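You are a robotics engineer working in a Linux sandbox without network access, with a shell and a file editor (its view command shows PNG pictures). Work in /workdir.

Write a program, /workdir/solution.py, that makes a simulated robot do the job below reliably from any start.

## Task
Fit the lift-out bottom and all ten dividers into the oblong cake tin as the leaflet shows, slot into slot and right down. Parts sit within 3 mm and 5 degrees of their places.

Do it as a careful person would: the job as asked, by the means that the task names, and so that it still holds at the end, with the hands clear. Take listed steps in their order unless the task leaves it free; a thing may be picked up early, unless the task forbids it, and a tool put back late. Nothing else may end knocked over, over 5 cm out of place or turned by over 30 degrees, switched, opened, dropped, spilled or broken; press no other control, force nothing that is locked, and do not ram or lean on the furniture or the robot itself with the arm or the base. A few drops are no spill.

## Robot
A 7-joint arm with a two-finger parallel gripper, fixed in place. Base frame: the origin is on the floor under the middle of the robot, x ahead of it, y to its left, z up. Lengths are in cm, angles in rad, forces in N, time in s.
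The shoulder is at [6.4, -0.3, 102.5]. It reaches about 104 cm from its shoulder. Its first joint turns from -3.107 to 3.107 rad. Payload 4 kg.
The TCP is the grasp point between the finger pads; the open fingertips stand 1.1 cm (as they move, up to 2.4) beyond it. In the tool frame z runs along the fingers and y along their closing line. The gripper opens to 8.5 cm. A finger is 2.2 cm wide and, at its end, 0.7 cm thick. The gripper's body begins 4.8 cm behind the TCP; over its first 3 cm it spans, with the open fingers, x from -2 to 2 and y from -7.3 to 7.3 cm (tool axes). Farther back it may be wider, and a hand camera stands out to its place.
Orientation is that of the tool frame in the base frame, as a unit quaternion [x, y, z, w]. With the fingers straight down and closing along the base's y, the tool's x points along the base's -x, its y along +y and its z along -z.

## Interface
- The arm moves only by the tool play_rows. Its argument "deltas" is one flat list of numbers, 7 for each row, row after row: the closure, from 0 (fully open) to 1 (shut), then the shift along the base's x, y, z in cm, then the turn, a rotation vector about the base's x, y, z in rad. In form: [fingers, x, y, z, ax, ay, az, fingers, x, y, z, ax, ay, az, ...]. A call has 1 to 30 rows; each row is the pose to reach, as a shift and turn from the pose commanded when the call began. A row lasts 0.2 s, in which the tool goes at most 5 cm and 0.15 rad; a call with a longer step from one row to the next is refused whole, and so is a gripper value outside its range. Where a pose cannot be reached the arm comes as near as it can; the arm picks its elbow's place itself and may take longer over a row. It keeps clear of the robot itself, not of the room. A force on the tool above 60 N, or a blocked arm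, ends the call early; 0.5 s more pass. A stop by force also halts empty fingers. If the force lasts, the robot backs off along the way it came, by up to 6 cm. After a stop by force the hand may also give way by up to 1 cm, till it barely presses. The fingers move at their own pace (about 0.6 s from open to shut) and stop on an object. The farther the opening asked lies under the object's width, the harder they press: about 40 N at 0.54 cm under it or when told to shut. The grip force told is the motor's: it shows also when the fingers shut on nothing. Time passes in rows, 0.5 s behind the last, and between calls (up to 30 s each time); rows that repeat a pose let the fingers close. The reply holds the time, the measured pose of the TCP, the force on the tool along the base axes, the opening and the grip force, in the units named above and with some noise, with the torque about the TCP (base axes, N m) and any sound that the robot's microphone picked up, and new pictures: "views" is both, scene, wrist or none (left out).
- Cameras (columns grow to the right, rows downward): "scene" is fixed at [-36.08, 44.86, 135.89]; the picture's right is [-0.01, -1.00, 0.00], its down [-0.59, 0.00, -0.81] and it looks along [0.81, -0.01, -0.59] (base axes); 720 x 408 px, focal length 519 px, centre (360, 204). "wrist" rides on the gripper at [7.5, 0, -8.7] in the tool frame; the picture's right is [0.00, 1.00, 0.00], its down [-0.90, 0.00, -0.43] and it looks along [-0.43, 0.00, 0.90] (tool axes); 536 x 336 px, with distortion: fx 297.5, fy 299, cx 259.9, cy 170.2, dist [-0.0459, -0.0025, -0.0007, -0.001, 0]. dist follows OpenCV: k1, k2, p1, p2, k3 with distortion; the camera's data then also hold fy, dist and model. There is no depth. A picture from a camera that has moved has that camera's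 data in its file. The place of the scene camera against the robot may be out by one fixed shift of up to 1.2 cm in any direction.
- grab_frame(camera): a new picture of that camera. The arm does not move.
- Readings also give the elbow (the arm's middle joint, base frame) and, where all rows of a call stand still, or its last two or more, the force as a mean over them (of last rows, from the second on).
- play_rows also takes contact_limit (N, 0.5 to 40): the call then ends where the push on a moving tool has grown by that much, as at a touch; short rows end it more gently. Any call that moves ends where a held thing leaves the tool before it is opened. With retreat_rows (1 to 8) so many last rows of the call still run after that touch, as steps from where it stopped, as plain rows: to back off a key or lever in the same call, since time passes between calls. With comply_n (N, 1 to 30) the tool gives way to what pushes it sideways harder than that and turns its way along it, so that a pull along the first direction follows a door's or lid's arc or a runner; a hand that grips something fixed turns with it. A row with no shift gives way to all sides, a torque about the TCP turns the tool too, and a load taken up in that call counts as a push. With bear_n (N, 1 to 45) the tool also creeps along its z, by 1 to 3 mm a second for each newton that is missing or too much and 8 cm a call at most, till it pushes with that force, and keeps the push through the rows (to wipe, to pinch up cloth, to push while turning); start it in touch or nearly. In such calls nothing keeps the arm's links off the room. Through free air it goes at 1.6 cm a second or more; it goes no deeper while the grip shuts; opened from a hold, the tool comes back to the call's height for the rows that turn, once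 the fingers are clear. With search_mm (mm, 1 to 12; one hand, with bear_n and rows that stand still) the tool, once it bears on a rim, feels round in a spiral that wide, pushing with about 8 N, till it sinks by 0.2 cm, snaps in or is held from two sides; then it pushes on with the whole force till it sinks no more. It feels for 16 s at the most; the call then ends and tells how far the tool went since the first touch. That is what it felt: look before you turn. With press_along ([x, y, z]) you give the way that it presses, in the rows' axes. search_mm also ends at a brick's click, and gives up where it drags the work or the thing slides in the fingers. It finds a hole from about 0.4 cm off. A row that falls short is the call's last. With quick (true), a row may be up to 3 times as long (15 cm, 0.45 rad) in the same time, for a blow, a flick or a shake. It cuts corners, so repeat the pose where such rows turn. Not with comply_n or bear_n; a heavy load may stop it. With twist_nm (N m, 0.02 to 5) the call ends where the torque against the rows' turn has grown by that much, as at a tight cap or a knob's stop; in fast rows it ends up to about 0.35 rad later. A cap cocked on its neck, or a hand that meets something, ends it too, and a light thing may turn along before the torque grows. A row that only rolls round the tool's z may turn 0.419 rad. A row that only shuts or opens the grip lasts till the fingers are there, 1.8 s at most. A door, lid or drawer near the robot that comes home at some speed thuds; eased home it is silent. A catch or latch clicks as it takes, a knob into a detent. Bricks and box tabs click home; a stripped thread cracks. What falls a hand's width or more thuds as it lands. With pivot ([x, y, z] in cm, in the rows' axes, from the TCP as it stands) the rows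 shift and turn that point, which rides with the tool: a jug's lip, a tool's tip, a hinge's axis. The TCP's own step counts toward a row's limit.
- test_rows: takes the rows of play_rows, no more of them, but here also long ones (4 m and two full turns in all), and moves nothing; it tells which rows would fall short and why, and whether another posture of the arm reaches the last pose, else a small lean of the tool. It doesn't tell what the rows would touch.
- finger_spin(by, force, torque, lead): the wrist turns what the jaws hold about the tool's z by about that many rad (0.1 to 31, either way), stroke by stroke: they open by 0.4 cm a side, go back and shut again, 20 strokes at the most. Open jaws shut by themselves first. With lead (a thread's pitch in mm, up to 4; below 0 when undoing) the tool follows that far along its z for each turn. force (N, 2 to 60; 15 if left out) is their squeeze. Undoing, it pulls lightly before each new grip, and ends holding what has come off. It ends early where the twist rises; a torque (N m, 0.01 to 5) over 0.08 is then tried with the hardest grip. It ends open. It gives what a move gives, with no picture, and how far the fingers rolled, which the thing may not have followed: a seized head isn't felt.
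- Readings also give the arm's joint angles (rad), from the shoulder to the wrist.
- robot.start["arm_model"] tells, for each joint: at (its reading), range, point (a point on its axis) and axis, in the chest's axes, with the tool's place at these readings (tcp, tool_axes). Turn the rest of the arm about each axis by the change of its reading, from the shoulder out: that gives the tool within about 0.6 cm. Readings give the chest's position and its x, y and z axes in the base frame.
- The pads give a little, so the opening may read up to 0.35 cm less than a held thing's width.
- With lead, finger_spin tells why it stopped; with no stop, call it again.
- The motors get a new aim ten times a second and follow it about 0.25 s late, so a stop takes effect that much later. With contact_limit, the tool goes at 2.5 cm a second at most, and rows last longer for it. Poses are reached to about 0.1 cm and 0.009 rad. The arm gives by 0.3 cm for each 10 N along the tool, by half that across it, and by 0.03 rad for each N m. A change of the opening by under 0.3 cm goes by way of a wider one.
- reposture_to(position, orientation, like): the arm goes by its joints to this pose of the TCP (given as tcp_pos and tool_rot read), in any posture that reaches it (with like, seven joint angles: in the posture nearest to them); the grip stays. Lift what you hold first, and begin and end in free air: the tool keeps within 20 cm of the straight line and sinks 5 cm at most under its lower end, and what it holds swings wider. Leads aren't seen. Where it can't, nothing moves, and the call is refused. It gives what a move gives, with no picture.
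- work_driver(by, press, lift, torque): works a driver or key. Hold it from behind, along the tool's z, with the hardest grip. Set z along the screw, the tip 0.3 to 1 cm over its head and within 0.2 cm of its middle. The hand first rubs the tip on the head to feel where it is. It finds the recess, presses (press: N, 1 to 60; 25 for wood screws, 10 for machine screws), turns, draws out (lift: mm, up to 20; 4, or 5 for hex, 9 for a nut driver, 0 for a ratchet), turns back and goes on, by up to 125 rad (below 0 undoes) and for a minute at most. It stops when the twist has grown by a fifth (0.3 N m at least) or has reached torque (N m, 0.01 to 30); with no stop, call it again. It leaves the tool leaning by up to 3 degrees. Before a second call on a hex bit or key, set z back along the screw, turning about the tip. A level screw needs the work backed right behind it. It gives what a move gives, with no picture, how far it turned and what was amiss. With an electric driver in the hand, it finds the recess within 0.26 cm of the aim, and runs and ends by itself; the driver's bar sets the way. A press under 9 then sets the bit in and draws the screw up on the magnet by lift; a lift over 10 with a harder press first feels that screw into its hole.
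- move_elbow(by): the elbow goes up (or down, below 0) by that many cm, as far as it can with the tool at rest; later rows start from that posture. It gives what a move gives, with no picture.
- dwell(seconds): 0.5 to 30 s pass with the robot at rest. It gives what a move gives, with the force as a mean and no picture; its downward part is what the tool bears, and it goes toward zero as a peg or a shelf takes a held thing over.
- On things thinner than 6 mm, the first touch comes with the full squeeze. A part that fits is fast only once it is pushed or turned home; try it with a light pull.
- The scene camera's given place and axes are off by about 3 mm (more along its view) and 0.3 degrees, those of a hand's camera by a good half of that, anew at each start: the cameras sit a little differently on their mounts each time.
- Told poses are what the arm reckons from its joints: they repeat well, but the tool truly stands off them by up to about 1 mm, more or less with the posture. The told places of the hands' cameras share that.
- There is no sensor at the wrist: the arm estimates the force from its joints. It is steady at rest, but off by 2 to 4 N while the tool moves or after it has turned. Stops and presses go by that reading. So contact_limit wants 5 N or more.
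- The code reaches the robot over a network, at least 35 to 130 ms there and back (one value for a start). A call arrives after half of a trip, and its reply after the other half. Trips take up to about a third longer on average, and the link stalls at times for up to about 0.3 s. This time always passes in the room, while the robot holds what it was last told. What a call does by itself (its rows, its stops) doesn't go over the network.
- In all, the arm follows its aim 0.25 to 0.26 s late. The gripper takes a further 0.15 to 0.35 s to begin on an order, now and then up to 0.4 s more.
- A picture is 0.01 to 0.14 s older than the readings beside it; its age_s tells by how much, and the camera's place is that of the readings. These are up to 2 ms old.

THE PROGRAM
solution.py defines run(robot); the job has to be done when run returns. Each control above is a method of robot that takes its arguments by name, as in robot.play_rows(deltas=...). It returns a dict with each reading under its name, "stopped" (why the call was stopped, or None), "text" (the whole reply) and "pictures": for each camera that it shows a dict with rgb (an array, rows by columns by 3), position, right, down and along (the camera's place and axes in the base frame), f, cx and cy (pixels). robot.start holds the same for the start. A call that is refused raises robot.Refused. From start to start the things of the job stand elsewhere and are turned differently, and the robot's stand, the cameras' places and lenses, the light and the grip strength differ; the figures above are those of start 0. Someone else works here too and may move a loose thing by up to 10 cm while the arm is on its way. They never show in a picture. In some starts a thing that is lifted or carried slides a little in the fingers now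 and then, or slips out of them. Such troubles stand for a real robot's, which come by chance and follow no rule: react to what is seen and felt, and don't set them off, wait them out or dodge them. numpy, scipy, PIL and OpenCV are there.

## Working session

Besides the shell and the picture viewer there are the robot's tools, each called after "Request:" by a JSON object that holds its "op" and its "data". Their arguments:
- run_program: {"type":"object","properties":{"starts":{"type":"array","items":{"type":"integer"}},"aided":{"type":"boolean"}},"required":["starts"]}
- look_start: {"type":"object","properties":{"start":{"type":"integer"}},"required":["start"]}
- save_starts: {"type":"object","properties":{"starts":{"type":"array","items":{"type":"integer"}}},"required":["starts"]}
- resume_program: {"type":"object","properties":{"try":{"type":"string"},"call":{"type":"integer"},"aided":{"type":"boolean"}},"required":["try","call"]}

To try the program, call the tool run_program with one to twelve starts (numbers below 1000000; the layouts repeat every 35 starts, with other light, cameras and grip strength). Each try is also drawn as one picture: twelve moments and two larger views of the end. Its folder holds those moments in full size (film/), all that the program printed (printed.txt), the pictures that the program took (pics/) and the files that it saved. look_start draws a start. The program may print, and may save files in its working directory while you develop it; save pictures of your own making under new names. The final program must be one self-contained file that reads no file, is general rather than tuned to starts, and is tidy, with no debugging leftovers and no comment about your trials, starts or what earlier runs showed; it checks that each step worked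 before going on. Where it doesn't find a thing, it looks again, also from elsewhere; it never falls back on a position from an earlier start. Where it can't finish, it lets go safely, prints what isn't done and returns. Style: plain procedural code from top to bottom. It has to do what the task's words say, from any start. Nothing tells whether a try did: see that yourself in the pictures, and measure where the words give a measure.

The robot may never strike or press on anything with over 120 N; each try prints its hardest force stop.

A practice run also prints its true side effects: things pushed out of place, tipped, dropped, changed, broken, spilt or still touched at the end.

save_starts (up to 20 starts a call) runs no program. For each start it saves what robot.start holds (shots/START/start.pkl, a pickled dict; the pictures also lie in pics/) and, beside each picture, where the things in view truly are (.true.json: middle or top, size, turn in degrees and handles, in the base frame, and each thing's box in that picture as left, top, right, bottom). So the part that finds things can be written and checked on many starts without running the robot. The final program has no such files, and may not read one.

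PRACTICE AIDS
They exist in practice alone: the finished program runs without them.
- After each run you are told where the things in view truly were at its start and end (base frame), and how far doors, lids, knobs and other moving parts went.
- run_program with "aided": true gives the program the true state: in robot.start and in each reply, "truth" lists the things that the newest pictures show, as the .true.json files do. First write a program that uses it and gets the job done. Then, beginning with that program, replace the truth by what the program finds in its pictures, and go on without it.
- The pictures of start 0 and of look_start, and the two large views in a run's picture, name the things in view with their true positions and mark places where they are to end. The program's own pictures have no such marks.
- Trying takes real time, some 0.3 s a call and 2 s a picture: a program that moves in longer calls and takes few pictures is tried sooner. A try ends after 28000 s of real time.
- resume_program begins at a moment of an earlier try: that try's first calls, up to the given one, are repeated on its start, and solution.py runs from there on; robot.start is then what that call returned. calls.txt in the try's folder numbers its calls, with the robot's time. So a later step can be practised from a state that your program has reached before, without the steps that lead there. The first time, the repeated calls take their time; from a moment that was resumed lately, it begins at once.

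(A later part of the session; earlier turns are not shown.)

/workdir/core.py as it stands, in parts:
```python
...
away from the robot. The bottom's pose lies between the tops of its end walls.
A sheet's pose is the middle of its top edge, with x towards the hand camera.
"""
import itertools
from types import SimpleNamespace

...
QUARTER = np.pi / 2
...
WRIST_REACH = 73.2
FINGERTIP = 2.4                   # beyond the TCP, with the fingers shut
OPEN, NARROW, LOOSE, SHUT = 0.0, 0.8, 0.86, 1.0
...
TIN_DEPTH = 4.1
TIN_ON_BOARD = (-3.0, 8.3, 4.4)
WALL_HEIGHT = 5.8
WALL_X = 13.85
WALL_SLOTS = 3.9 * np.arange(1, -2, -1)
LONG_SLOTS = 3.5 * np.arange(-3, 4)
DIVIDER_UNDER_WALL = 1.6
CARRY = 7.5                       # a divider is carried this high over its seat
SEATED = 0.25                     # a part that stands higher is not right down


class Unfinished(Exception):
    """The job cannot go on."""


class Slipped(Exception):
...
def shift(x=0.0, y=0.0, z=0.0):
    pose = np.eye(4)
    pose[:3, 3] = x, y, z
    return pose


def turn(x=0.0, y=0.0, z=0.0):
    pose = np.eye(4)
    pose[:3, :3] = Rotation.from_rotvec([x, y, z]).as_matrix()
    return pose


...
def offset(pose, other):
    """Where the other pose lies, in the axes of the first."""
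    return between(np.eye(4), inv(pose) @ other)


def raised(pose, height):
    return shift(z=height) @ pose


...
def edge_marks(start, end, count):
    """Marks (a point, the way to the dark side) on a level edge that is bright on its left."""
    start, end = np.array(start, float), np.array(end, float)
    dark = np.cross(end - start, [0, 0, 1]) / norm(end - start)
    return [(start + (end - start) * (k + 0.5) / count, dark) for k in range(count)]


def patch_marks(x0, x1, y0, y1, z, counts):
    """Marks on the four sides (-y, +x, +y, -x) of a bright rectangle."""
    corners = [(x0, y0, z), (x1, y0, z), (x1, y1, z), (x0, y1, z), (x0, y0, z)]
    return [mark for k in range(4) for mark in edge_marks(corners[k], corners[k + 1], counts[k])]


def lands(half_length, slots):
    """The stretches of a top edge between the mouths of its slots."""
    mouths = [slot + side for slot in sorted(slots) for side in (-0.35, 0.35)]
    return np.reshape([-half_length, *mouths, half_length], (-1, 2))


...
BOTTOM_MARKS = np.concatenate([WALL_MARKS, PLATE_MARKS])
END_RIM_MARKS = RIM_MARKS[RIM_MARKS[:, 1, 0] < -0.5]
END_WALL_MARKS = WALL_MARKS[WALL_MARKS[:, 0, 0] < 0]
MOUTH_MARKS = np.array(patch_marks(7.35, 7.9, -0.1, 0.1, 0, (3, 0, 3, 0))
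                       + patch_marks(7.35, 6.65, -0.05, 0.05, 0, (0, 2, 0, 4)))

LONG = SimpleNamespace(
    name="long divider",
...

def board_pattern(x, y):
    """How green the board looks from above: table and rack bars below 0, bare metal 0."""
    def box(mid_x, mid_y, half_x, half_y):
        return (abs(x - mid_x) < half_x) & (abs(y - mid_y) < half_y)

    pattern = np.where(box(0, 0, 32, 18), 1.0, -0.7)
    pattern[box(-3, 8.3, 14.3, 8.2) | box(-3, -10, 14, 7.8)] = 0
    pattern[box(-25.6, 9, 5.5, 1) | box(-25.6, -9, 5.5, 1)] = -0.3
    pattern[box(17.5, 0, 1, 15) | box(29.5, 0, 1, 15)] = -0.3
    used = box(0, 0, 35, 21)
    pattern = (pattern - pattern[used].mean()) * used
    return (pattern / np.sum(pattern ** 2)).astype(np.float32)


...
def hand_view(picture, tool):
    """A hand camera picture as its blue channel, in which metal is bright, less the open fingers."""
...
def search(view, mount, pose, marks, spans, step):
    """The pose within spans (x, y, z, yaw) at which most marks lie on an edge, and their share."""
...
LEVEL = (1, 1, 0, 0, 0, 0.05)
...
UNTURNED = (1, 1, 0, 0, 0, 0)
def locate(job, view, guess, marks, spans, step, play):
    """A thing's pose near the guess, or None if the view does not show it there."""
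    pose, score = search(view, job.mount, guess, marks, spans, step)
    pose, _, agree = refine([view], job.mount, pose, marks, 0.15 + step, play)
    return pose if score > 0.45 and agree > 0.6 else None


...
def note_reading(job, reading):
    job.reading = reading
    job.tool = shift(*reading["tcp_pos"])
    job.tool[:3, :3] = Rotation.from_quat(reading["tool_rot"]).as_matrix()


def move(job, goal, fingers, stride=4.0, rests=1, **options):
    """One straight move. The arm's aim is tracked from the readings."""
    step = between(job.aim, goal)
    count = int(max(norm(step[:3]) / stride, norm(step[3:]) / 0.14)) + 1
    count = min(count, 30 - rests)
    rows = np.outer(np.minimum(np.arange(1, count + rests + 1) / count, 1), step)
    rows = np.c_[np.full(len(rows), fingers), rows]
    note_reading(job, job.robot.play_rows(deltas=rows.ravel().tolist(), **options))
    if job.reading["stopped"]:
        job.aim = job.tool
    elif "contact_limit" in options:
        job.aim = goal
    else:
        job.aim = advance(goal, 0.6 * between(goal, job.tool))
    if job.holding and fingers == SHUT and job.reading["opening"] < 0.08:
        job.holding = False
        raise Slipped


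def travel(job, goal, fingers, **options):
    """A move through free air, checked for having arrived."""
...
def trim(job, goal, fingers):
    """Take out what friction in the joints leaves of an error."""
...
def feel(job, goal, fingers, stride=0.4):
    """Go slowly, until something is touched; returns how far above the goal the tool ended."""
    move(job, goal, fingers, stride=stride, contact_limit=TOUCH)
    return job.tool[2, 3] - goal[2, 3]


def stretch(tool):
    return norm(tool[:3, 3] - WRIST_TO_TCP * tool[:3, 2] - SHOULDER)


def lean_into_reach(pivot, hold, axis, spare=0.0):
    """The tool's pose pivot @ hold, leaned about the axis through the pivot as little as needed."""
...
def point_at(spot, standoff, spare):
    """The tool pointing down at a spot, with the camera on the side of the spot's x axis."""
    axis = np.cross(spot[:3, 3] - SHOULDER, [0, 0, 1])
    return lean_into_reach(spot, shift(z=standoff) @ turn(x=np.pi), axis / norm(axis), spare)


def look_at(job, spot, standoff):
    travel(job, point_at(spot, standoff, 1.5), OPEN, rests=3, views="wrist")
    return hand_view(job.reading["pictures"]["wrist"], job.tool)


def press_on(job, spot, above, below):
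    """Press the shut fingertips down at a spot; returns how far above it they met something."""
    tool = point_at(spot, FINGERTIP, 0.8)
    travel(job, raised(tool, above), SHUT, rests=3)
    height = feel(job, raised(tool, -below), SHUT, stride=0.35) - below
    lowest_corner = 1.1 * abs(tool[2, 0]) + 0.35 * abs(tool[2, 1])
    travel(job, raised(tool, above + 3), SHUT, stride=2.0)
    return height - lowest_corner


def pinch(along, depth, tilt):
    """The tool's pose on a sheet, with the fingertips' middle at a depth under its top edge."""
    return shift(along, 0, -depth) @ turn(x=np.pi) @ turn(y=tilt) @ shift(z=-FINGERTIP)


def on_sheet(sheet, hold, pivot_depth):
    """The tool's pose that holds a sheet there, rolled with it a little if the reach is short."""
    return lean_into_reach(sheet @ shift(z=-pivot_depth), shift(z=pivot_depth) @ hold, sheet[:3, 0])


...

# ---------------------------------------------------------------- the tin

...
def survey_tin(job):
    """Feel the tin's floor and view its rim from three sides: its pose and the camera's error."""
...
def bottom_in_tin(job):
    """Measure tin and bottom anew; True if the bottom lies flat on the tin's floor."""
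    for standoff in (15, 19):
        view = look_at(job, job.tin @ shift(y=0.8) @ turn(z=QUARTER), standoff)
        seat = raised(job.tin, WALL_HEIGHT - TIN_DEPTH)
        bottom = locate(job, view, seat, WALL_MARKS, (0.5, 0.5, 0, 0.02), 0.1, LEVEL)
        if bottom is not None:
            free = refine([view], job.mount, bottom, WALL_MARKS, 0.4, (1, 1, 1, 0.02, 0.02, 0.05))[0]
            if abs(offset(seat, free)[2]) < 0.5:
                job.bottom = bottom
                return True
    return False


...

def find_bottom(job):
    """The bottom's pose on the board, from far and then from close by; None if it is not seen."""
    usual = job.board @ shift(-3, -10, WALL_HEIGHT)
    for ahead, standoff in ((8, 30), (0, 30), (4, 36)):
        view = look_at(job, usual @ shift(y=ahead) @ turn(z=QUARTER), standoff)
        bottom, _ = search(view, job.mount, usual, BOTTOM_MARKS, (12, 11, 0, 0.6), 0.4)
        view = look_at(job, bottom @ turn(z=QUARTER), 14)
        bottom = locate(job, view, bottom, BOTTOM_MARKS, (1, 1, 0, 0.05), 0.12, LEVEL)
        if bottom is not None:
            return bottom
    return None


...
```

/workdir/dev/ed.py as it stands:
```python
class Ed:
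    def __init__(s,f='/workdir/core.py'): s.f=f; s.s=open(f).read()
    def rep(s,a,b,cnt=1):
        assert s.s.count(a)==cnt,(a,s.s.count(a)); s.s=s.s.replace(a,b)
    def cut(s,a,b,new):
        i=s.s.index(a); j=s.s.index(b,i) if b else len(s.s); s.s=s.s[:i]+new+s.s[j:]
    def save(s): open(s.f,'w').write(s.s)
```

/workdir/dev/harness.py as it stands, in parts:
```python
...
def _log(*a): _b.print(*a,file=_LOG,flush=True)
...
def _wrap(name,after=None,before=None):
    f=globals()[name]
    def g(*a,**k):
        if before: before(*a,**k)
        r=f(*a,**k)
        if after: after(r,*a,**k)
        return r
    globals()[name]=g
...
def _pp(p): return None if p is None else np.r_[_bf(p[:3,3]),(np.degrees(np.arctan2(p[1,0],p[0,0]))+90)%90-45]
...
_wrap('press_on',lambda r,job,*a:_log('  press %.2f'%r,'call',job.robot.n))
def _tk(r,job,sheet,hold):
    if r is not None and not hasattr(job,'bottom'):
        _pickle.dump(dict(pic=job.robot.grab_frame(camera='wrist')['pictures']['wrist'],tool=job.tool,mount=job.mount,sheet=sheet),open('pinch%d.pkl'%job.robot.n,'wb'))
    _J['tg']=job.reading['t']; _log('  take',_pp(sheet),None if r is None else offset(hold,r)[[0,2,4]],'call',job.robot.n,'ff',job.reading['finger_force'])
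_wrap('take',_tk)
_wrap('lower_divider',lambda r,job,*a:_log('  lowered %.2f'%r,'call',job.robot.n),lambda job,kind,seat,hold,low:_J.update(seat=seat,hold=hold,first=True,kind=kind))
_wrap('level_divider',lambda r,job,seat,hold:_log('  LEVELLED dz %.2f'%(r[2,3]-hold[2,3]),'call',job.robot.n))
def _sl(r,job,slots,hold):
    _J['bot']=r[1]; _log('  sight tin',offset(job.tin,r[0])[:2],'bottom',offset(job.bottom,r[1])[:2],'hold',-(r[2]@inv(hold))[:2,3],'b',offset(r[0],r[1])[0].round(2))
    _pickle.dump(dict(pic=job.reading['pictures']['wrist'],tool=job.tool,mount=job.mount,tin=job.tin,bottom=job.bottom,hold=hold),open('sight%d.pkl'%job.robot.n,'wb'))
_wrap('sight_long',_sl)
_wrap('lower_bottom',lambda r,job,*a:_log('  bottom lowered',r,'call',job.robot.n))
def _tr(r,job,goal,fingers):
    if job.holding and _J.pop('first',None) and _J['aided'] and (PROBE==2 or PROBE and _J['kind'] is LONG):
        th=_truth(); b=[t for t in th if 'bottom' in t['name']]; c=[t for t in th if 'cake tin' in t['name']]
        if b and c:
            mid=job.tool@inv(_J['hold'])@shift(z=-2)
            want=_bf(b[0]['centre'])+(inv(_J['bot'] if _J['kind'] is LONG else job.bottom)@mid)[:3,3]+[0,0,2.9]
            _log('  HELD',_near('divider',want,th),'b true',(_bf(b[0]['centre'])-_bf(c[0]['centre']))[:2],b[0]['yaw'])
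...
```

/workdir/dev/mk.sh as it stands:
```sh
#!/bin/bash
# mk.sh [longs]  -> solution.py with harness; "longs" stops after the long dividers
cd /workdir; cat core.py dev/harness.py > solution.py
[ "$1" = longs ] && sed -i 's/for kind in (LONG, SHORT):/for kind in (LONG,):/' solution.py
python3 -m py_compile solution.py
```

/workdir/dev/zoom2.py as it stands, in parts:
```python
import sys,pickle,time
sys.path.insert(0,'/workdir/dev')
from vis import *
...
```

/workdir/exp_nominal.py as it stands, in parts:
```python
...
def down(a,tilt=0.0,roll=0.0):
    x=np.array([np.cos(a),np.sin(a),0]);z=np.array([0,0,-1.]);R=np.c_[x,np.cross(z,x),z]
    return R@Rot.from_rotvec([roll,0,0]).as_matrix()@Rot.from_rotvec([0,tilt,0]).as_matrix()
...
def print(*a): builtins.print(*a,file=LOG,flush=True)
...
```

```bash
cd /workdir && cat > dev/edit3.py <<'E'
import sys; sys.path.insert(0,'/workdir/dev')
from ed import Ed
e=Ed()
e.rep('''A sheet's pose is the middle of its top edge, with x towards the hand camera.
"""
import itertools
''','''A sheet (a divider or an end wall) has its pose at the middle of its top edge,
with x towards the hand camera. A hold is the tool's pose in a sheet's axes.
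"""
import contextlib
import itertools
''')
e.rep('''TIN_ON_BOARD = (-3.0, 8.3, 4.4)
WALL_HEIGHT = 5.8
''','''WALL_HEIGHT = 5.8
''')
e.rep('''DIVIDER_UNDER_WALL = 1.6
CARRY = 7.5                       # a divider is carried this high over its seat
SEATED = 0.25                     # a part that stands higher is not right down
''','''DIVIDER_UNDER_WALL = 1.6
TIN_ON_BOARD = (-3.0, 8.3, 4.4)
CLEARING = (-3.0, -10.0)          # the middle of the board's free part, in front of the tin

# The fitting.
CARRY = 7.5                       # a divider is carried this high over its seat
SEATED = 0.25                     # a part that stands higher is not right down
NUDGES = (0, 0, 0.15, -0.15, 0.3, -0.3)     # a divider's aim after so many misses
''')
e.rep('''END_RIM_MARKS =''','''PINCH_MARKS = np.array(edge_marks((13, 7.8, 0.2 - WALL_HEIGHT), (4, 7.8, 0.2 - WALL_HEIGHT), 12))
END_RIM_MARKS =''')
e.cut('LONG = SimpleNamespace(','def board_pattern','''# Racks are poses on the board, seats poses on the bottom. A divider is lowered
# through stages of (height over its seat, shift away from its low end, pitch).
LONG = SimpleNamespace(
    name="long divider",
    marks=np.array([mark for a, b in lands(13.75, LONG_SLOTS)
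                    for mark in patch_marks(a, b, -0.1, 0.1, 0, (3, 1, 3, 1))]),
    racks=[shift(x, 0, 4) @ turn(z=QUARTER) for x in (-21.4, -25.6, -29.8)],
    seats=[shift(0, y, -DIVIDER_UNDER_WALL) @ turn(z=2 * QUARTER) for y in WALL_SLOTS],
    stages=((CARRY - 1, 0.07, 0.045), (3.9, 0.07, 0.045), (1.35, 0.07, 0.045),
            (1.3, -0.15, 0.045), (1.2, -0.15, 0), (-0.15, 0, 0)))
SHORT = SimpleNamespace(
    name="short divider",
    marks=np.array(patch_marks(-7.72, 7.72, -0.1, 0.1, 0, (12, 1, 12, 1))),
    racks=[shift(23.5, y, 4) for y in 4.5 * np.arange(-3, 4)],
    seats=[shift(x, 0, -DIVIDER_UNDER_WALL) @ turn(z=QUARTER) for x in LONG_SLOTS],
    stages=((CARRY - 1, 0, 0), (-0.15, 0, 0)))


''')
e.rep('''    if job.holding and fingers == SHUT and job.reading["opening"] < 0.08:
        job.holding = False
''','''    if job.hold is not None and fingers == SHUT and job.reading["opening"] < 0.08:
        job.hold = None
''')
e.cut('def press_on','def pinch','''def press_on(job, spot, above, below):
    """Press the shut fingertips down at a spot; returns how far above it they met something."""
    start = point_at(raised(spot, above), FINGERTIP, 0.4)
    travel(job, start, SHUT, rests=3)
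    height = feel(job, raised(start, -above - below), SHUT, stride=0.35) - below
    lowest_corner = 1.1 * abs(start[2, 0]) + 0.35 * abs(start[2, 1])
    travel(job, raised(start, 2), SHUT, stride=2.0)
    return height - lowest_corner


''')
e.cut('def on_sheet','# ---------------------------------------------------------------- the tin','''def on_sheet(sheet, hold, pivot_depth=3.3):
    """The tool's pose that holds a sheet there, rolled with it a little if the reach is short."""
    return lean_into_reach(sheet @ shift(z=-pivot_depth), shift(z=pivot_depth) @ hold, sheet[:3, 0])


def take(job, sheet, hold):
    """Pinch a standing sheet and note the hold as it came out; False if nothing was caught."""
    goal = on_sheet(sheet, hold)
    above = on_sheet(raised(sheet, 6), hold)
    travel(job, above, NARROW)
    if feel(job, goal, NARROW, stride=0.5) < 0.3:
        trim(job, goal, NARROW)
        error = offset(goal, job.tool)
        move(job, goal, SHUT, rests=5)
        if 0.08 < job.reading["opening"] < 0.4:
            job.hold = hold @ shift(error[0], 0, error[2]) @ turn(y=error[4])
            return True
        move(job, goal, NARROW, rests=4)
    travel(job, above, NARROW, stride=1.0)
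    return False


def let_go(job):
    """Loosen the fingers and draw them up off the sheet."""
    depth = FINGERTIP - job.hold[2, 3]
    move(job, job.aim, LOOSE, rests=4)
    job.hold = None
    travel(job, raised(job.aim, depth + 1.5), LOOSE, stride=1.5)


def put_back(job, sheet):
    """Stand the held part where it was taken from."""
    above = on_sheet(raised(sheet, 9), job.hold)
    travel(job, above, SHUT, stride=1.2)
    trim(job, above, SHUT)
    feel(job, on_sheet(sheet, job.hold), SHUT)
    let_go(job)


''')
e.rep('"""Measure tin and bottom anew; True if the bottom lies flat on the tin\'s floor."""','"""Measure the bottom anew; True if it lies flat on the tin\'s floor."""')
e.cut('def find_bottom','',r'''def find_bottom(job, clearing):
    """The bottom's pose on the board, from far and then from close by; None if it is not seen."""
    for ahead, standoff in ((8, 30), (0, 30), (4, 36)):
        view = look_at(job, clearing @ shift(y=ahead) @ turn(z=QUARTER), standoff)
        bottom, _ = search(view, job.mount, clearing, BOTTOM_MARKS, (12, 11, 0, 0.6), 0.4)
        view = look_at(job, bottom @ turn(z=QUARTER), 14)
        bottom = locate(job, view, bottom, BOTTOM_MARKS, (1, 1, 0, 0.05), 0.12, LEVEL)
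        if bottom is not None:
            return bottom
    return None


def end_wall(bottom):
    return bottom @ shift(WALL_X) @ turn(z=QUARTER)


def draw_clear(job, bottom, clearing):
    """Draw the bottom by the top of its wall away from the rack and the tin."""
    if take(job, end_wall(bottom), pinch(0, 1.4, 0)):
        feel(job, end_wall(clearing) @ job.hold, SHUT)
        let_go(job)


def lies_as_seen(job, bottom):
    """True if the pinched bottom has not been moved along its wall since it was measured."""
    view = hand_view(job.robot.grab_frame(camera="wrist")["pictures"]["wrist"], job.tool)
    return search(view, job.mount, bottom, PINCH_MARKS, (0, 0.3, 0, 0), 0.1)[1] > 0.5


def entry_pose(job, height, back, far, near, roll, pitch):
    """The tool's pose with the bottom over the tin.

    The foot of the held wall is at height over the rim and drawn back along the tin;
    the bottom's far and near end lie aside by so much.
    """
    foot = job.tin @ shift(WALL_X + back, near, height)
    slant = turn(z=(near - far) / (2 * WALL_X)) @ turn(y=-pitch) @ turn(x=roll)
    return foot @ slant @ shift(z=WALL_HEIGHT) @ turn(z=QUARTER) @ job.hold


def lower_bottom(job):
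    """Put the bottom in corner by corner, each against the tin before the next; True if it went."""
    start = entry_pose(job, 5.0, 0.6, 0.5, 0.3, 0.085, 0.07)
    travel(job, start, SHUT, stride=1.2)
    trim(job, start, SHUT)
    for stage in ((2.2, 0.6, 0.5, 0.3, 0.085, 0.07),        # a far corner dips in
                  (2.1, 0.6, -0.3, 0.3, 0.085, 0.07),       # and goes to the side wall,
                  (1.2, 0.6, -0.3, 0.3, 0.06, 0.07),        # the far end follows
                  (1.1, -0.3, -0.2, 0.3, 0.06, 0.06),       # and goes to the end wall,
                  (0.0, -0.3, -0.2, 0.3, 0.06, 0.03),       # a near corner dips in
                  (0.0, -0.3, -0.2, -0.3, 0.06, 0.03),      # and goes to the side wall,
                  (-0.7, -0.2, -0.15, -0.2, 0.0, 0.03),     # the last corner follows.
                  (-1.3, 0.0, 0.0, 0.0, 0.0, 0.03)):
        if feel(job, entry_pose(job, *stage), SHUT, stride=0.3) > 0.7:
            travel(job, entry_pose(job, 8.0, 0.3, 0, 0, 0, 0), SHUT, stride=0.7)
            return False
    return True


def carry_bottom(job, bottom):
    """Take the bottom by its end wall and set it into the tin, or back if it does not go in."""
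    wall = end_wall(bottom)
    if not take(job, wall, pinch(0, 4.2, 0.06)):
        return
    if lies_as_seen(job, bottom):
        travel(job, raised(wall, 9) @ job.hold, SHUT, stride=1.0)
        if not lower_bottom(job):
            put_back(job, wall)
            return
    let_go(job)


def fit_bottom(job):
    clearing = job.board @ shift(*CLEARING, WALL_HEIGHT)
    for _ in range(7):
        bottom = find_bottom(job, clearing)
        if bottom is None:
            raise Unfinished("the bottom was not found")
        x, y, *_, yaw = offset(clearing, bottom)
        try:
            if x + 8 * abs(yaw) > 2.5 or y + 14 * abs(yaw) > 1.0:
                draw_clear(job, bottom, clearing)
                continue
            carry_bottom(job, bottom)
        except Slipped:
            travel(job, raised(job.aim, 5), LOOSE)
        if bottom_in_tin(job):
            return
    raise Unfinished("the bottom did not go into the tin")


# ---------------------------------------------------------------- the dividers

def find_divider(job, kind, number):
    """The pose of a divider that stands in the rack, looked for from the numbered place on."""
    for rack in kind.racks[number:] + kind.racks[:number]:
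        guess = job.board @ rack
        for aside in (2.0, -2.0):
            view = look_at(job, guess @ shift(y=aside), 14)
            rough, _ = search(view, job.mount, guess, kind.marks, (0, 1.2, 0, 0.03), 0.1)
            sheet = locate(job, view, rough, kind.marks, (3.0, 0.2, 0, 0.01), 0.1, LEVEL)
            if sheet is not None:
                return sheet
    raise Unfinished(f"no {kind.name} was found in the rack")


def choose_hold(kind, sheet, seat):
    """A long divider is held at its middle, a short one beside it, where the fingers fit a cell."""
    if kind is LONG:
        return pinch(0, 2.0, 0)
    for tilt in np.arange(0.1, 0.53, 0.01):
        depth = 2.0 - 1.35 * tilt
        hold = pinch(1.95 + (depth + 1.1 * np.sin(tilt)) * np.tan(tilt) / 2, depth, tilt)
        if max(stretch(raised(sheet, 2) @ hold), stretch(raised(seat, 7) @ hold)) < WRIST_REACH:
            break
    return hold


def sight_long(job, slots):
    """Look past a held long divider at the end wall; the hold, tin and bottom as seen together."""
    travel(job, on_sheet(job.bottom @ slots @ shift(8.3, 0, CARRY), job.hold, 1.0), SHUT, rests=3,
           views="wrist")
    view = hand_view(job.reading["pictures"]["wrist"], job.tool)
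    sheet = locate(job, view, job.tool @ inv(job.hold), MOUTH_MARKS, (0.6, 0.25, 0, 0), 0.05, UNTURNED)
    tin = locate(job, view, job.tin, END_RIM_MARKS, (0.35, 0, 0, 0), 0.06, UNTURNED)
    if sheet is not None and tin is not None:
        middle = job.bottom @ shift(offset(job.bottom, tin)[0])
        bottom = locate(job, view, middle, END_WALL_MARKS, (0.3, 0.4, 0, 0), 0.06, UNTURNED)
        if bottom is not None:
            return inv(sheet) @ job.tool, tin, bottom
    return job.hold, job.tin, job.bottom


def lower_divider(job, kind, seat, low):
    """Lower a held divider, the end at low (1 or -1) first; returns the height left."""
    corner = shift(low * WALL_X, 0, -2)

    def tool(height, back, pitch):
        slanted = corner @ turn(y=low * pitch) @ inv(corner)
        return on_sheet(seat @ shift(-low * back, 0, height) @ slanted, job.hold, 1.0)

    start = tool(*kind.stages[0])
    travel(job, start, SHUT)
    trim(job, start, SHUT)
    for stage in kind.stages[1:]:
        left = feel(job, tool(*stage), SHUT, stride=0.3)
        if left > 0.95:
            break
    return stage[0] + left


def level_divider(job, seat):
    """Lift a held divider out and stand it on the bare board, which levels it in the fingers."""
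    spot = job.board @ shift(*CLEARING, 4) @ turn(z=offset(job.board, seat)[5])
    travel(job, on_sheet(raised(seat, CARRY + 1), job.hold, 1.0), SHUT, stride=1.0)
    travel(job, raised(spot, CARRY + 1.5) @ job.hold, SHUT)
    travel(job, raised(spot, 3.5) @ job.hold, SHUT, stride=2.0)
    move(job, raised(spot, -1.5) @ job.hold, SHUT, stride=0.3, contact_limit=12)
    job.hold = raised(job.hold, job.tool[2, 3] - (spot @ job.hold)[2, 3])
    travel(job, raised(spot, CARRY + 1.5) @ job.hold, SHUT, stride=1.5)


def insert_divider(job, kind, slots):
    """Work a held divider down into its slots; False if it does not go in.

    The height at which it is stopped tells whether it missed lengthwise or sideways.
    """
    misses = [0, 0]
    while max(misses) < len(NUDGES):
        tin, bottom = job.tin, job.bottom
        if kind is LONG:
            job.hold, tin, bottom = sight_long(job, slots)
        room = offset(bottom @ slots, tin)[0]
        seat = bottom @ slots @ shift(room / 2 if kind is SHORT else 0)
        seat = seat @ shift(NUDGES[misses[0]], NUDGES[misses[1]])
        left = lower_divider(job, kind, seat, np.sign(room))
        if left < 0.8:
            return True
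        sideways = (left > 2.8) == (kind is LONG)
        misses[int(sideways)] += 1
        level_divider(job, seat)
    return False


def carry_divider(job, kind, sheet, home, slots):
    """Take a divider to its slots, or home if it does not go in; True if it was left at them."""
    if not take(job, sheet, choose_hold(kind, sheet, job.bottom @ slots)):
        return False
    try:
        travel(job, on_sheet(raised(sheet, 2), job.hold), SHUT, stride=1.0)
        travel(job, on_sheet(raised(sheet, 8), job.hold), SHUT, stride=1.5)
        if not insert_divider(job, kind, slots):
            put_back(job, home)
            return False
        let_go(job)
        return True
    except Slipped:
        move(job, raised(job.aim, 3), LOOSE)
        return norm(offset(job.bottom @ slots, job.tool)[:2]) < 5


def height_in_seat(job, seat):
    """Press a divider home with the fingertips; returns how far above its seat its top edge is."""
    spot = job.bottom @ turn(z=QUARTER)
    spot[:3, 3] = (seat @ shift(1.75, 0.22))[:3, 3]
    return press_on(job, spot, 4.5, 1.0)


def fit_divider(job, kind, number):
    """Bring a divider from the rack into the numbered seat, and make sure that it is right down."""
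    slots = kind.seats[number]
    sheet = None
    for _ in range(7):
        if sheet is None:
            sheet = home = find_divider(job, kind, number)
        arrived = carry_divider(job, kind, sheet, home, slots)
        sheet = None
        if arrived:
            height = height_in_seat(job, job.bottom @ slots)
            if not bottom_in_tin(job):
                raise Unfinished("the bottom is no longer seen in the tin")
            if height > SEATED:
                sheet = raised(job.bottom @ slots, height)
            elif height > -0.45:
                return
    raise Unfinished(f"a {kind.name} did not go down into its slots")


# ---------------------------------------------------------------- the job

def give_up(job, reason, parts):
    """Say what is not done, and lower a held part until it stands on something."""
    left = ", ".join(f"{parts.count(name)} x {name}" for name in dict.fromkeys(parts))
    print(f"Not finished: {reason}. Still to be fitted: {left}.")
    if job.hold is not None:
        with contextlib.suppress(Unfinished, Slipped, job.robot.Refused):
            feel(job, raised(job.aim, -14), SHUT, stride=0.5)
            let_go(job)


def run(robot):
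    job = SimpleNamespace(robot=robot, mount=np.eye(4), hold=None)
    note_reading(job, robot.start)
    job.aim = job.tool
    parts = ["bottom"] + [kind.name for kind in (LONG, SHORT) for _ in kind.seats]
    try:
        survey_tin(job)
        fit_bottom(job)
        parts.remove("bottom")
        for kind in (LONG, SHORT):
            for number in range(len(kind.seats)):
                fit_divider(job, kind, number)
                parts.remove(kind.name)
        print("The bottom and all ten dividers are in the tin.")
    except (Unfinished, robot.Refused) as reason:
        give_up(job, reason, parts)
''')
e.save()

h=Ed('/workdir/dev/harness.py')
h.cut('def _tk(','def _tr(','''def _tk(r,job,sheet,hold):
    _J['tg']=job.reading['t']; _log('  take',_pp(sheet),offset(hold,job.hold)[[0,2,4]] if r else None,'call',job.robot.n,'ff',job.reading['finger_force'])
_wrap('take',_tk)
_wrap('lower_divider',lambda r,job,*a:_log('  lowered %.2f'%r,'call',job.robot.n),lambda job,kind,seat,low:_J.update(seat=seat,hold=job.hold,first=True,kind=kind))
_wrap('level_divider',lambda r,job,seat:_log('  LEVELLED dz %.2f'%(job.hold[2,3]-_J['hold'][2,3]),'call',job.robot.n))
def _sl(r,job,slots):
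    _J['bot']=r[2]; _log('  sight tin',offset(job.tin,r[1])[:2],'bottom',offset(job.bottom,r[2])[:2],'hold',-(r[0]@inv(job.hold))[:2,3],'b',offset(r[1],r[2])[0].round(2))
_wrap('sight_long',_sl)
_wrap('lower_bottom',lambda r,job,*a:_log('  bottom lowered',r,'call',job.robot.n))
_wrap('lies_as_seen',lambda r,job,*a:_log('  as seen',r,'%.2f'%_J['score']))
_wrap('draw_clear',lambda r,job,*a:_log('  DRAWN call',job.robot.n))
_wrap('put_back',lambda r,job,*a:_log('  PUTBACK call',job.robot.n))
''')
h.rep("if job.holding and","if job.hold is not None and")
h.rep("PROBE=2","PROBE=0")
h.save()
E
python3 dev/edit3.py && dev/mk.sh; awk 'length>100' core.py | wc -l; python3 -m pyflakes core.py 2>&1 | head
```

```text
7
python3.13: No module named pyflakes
```

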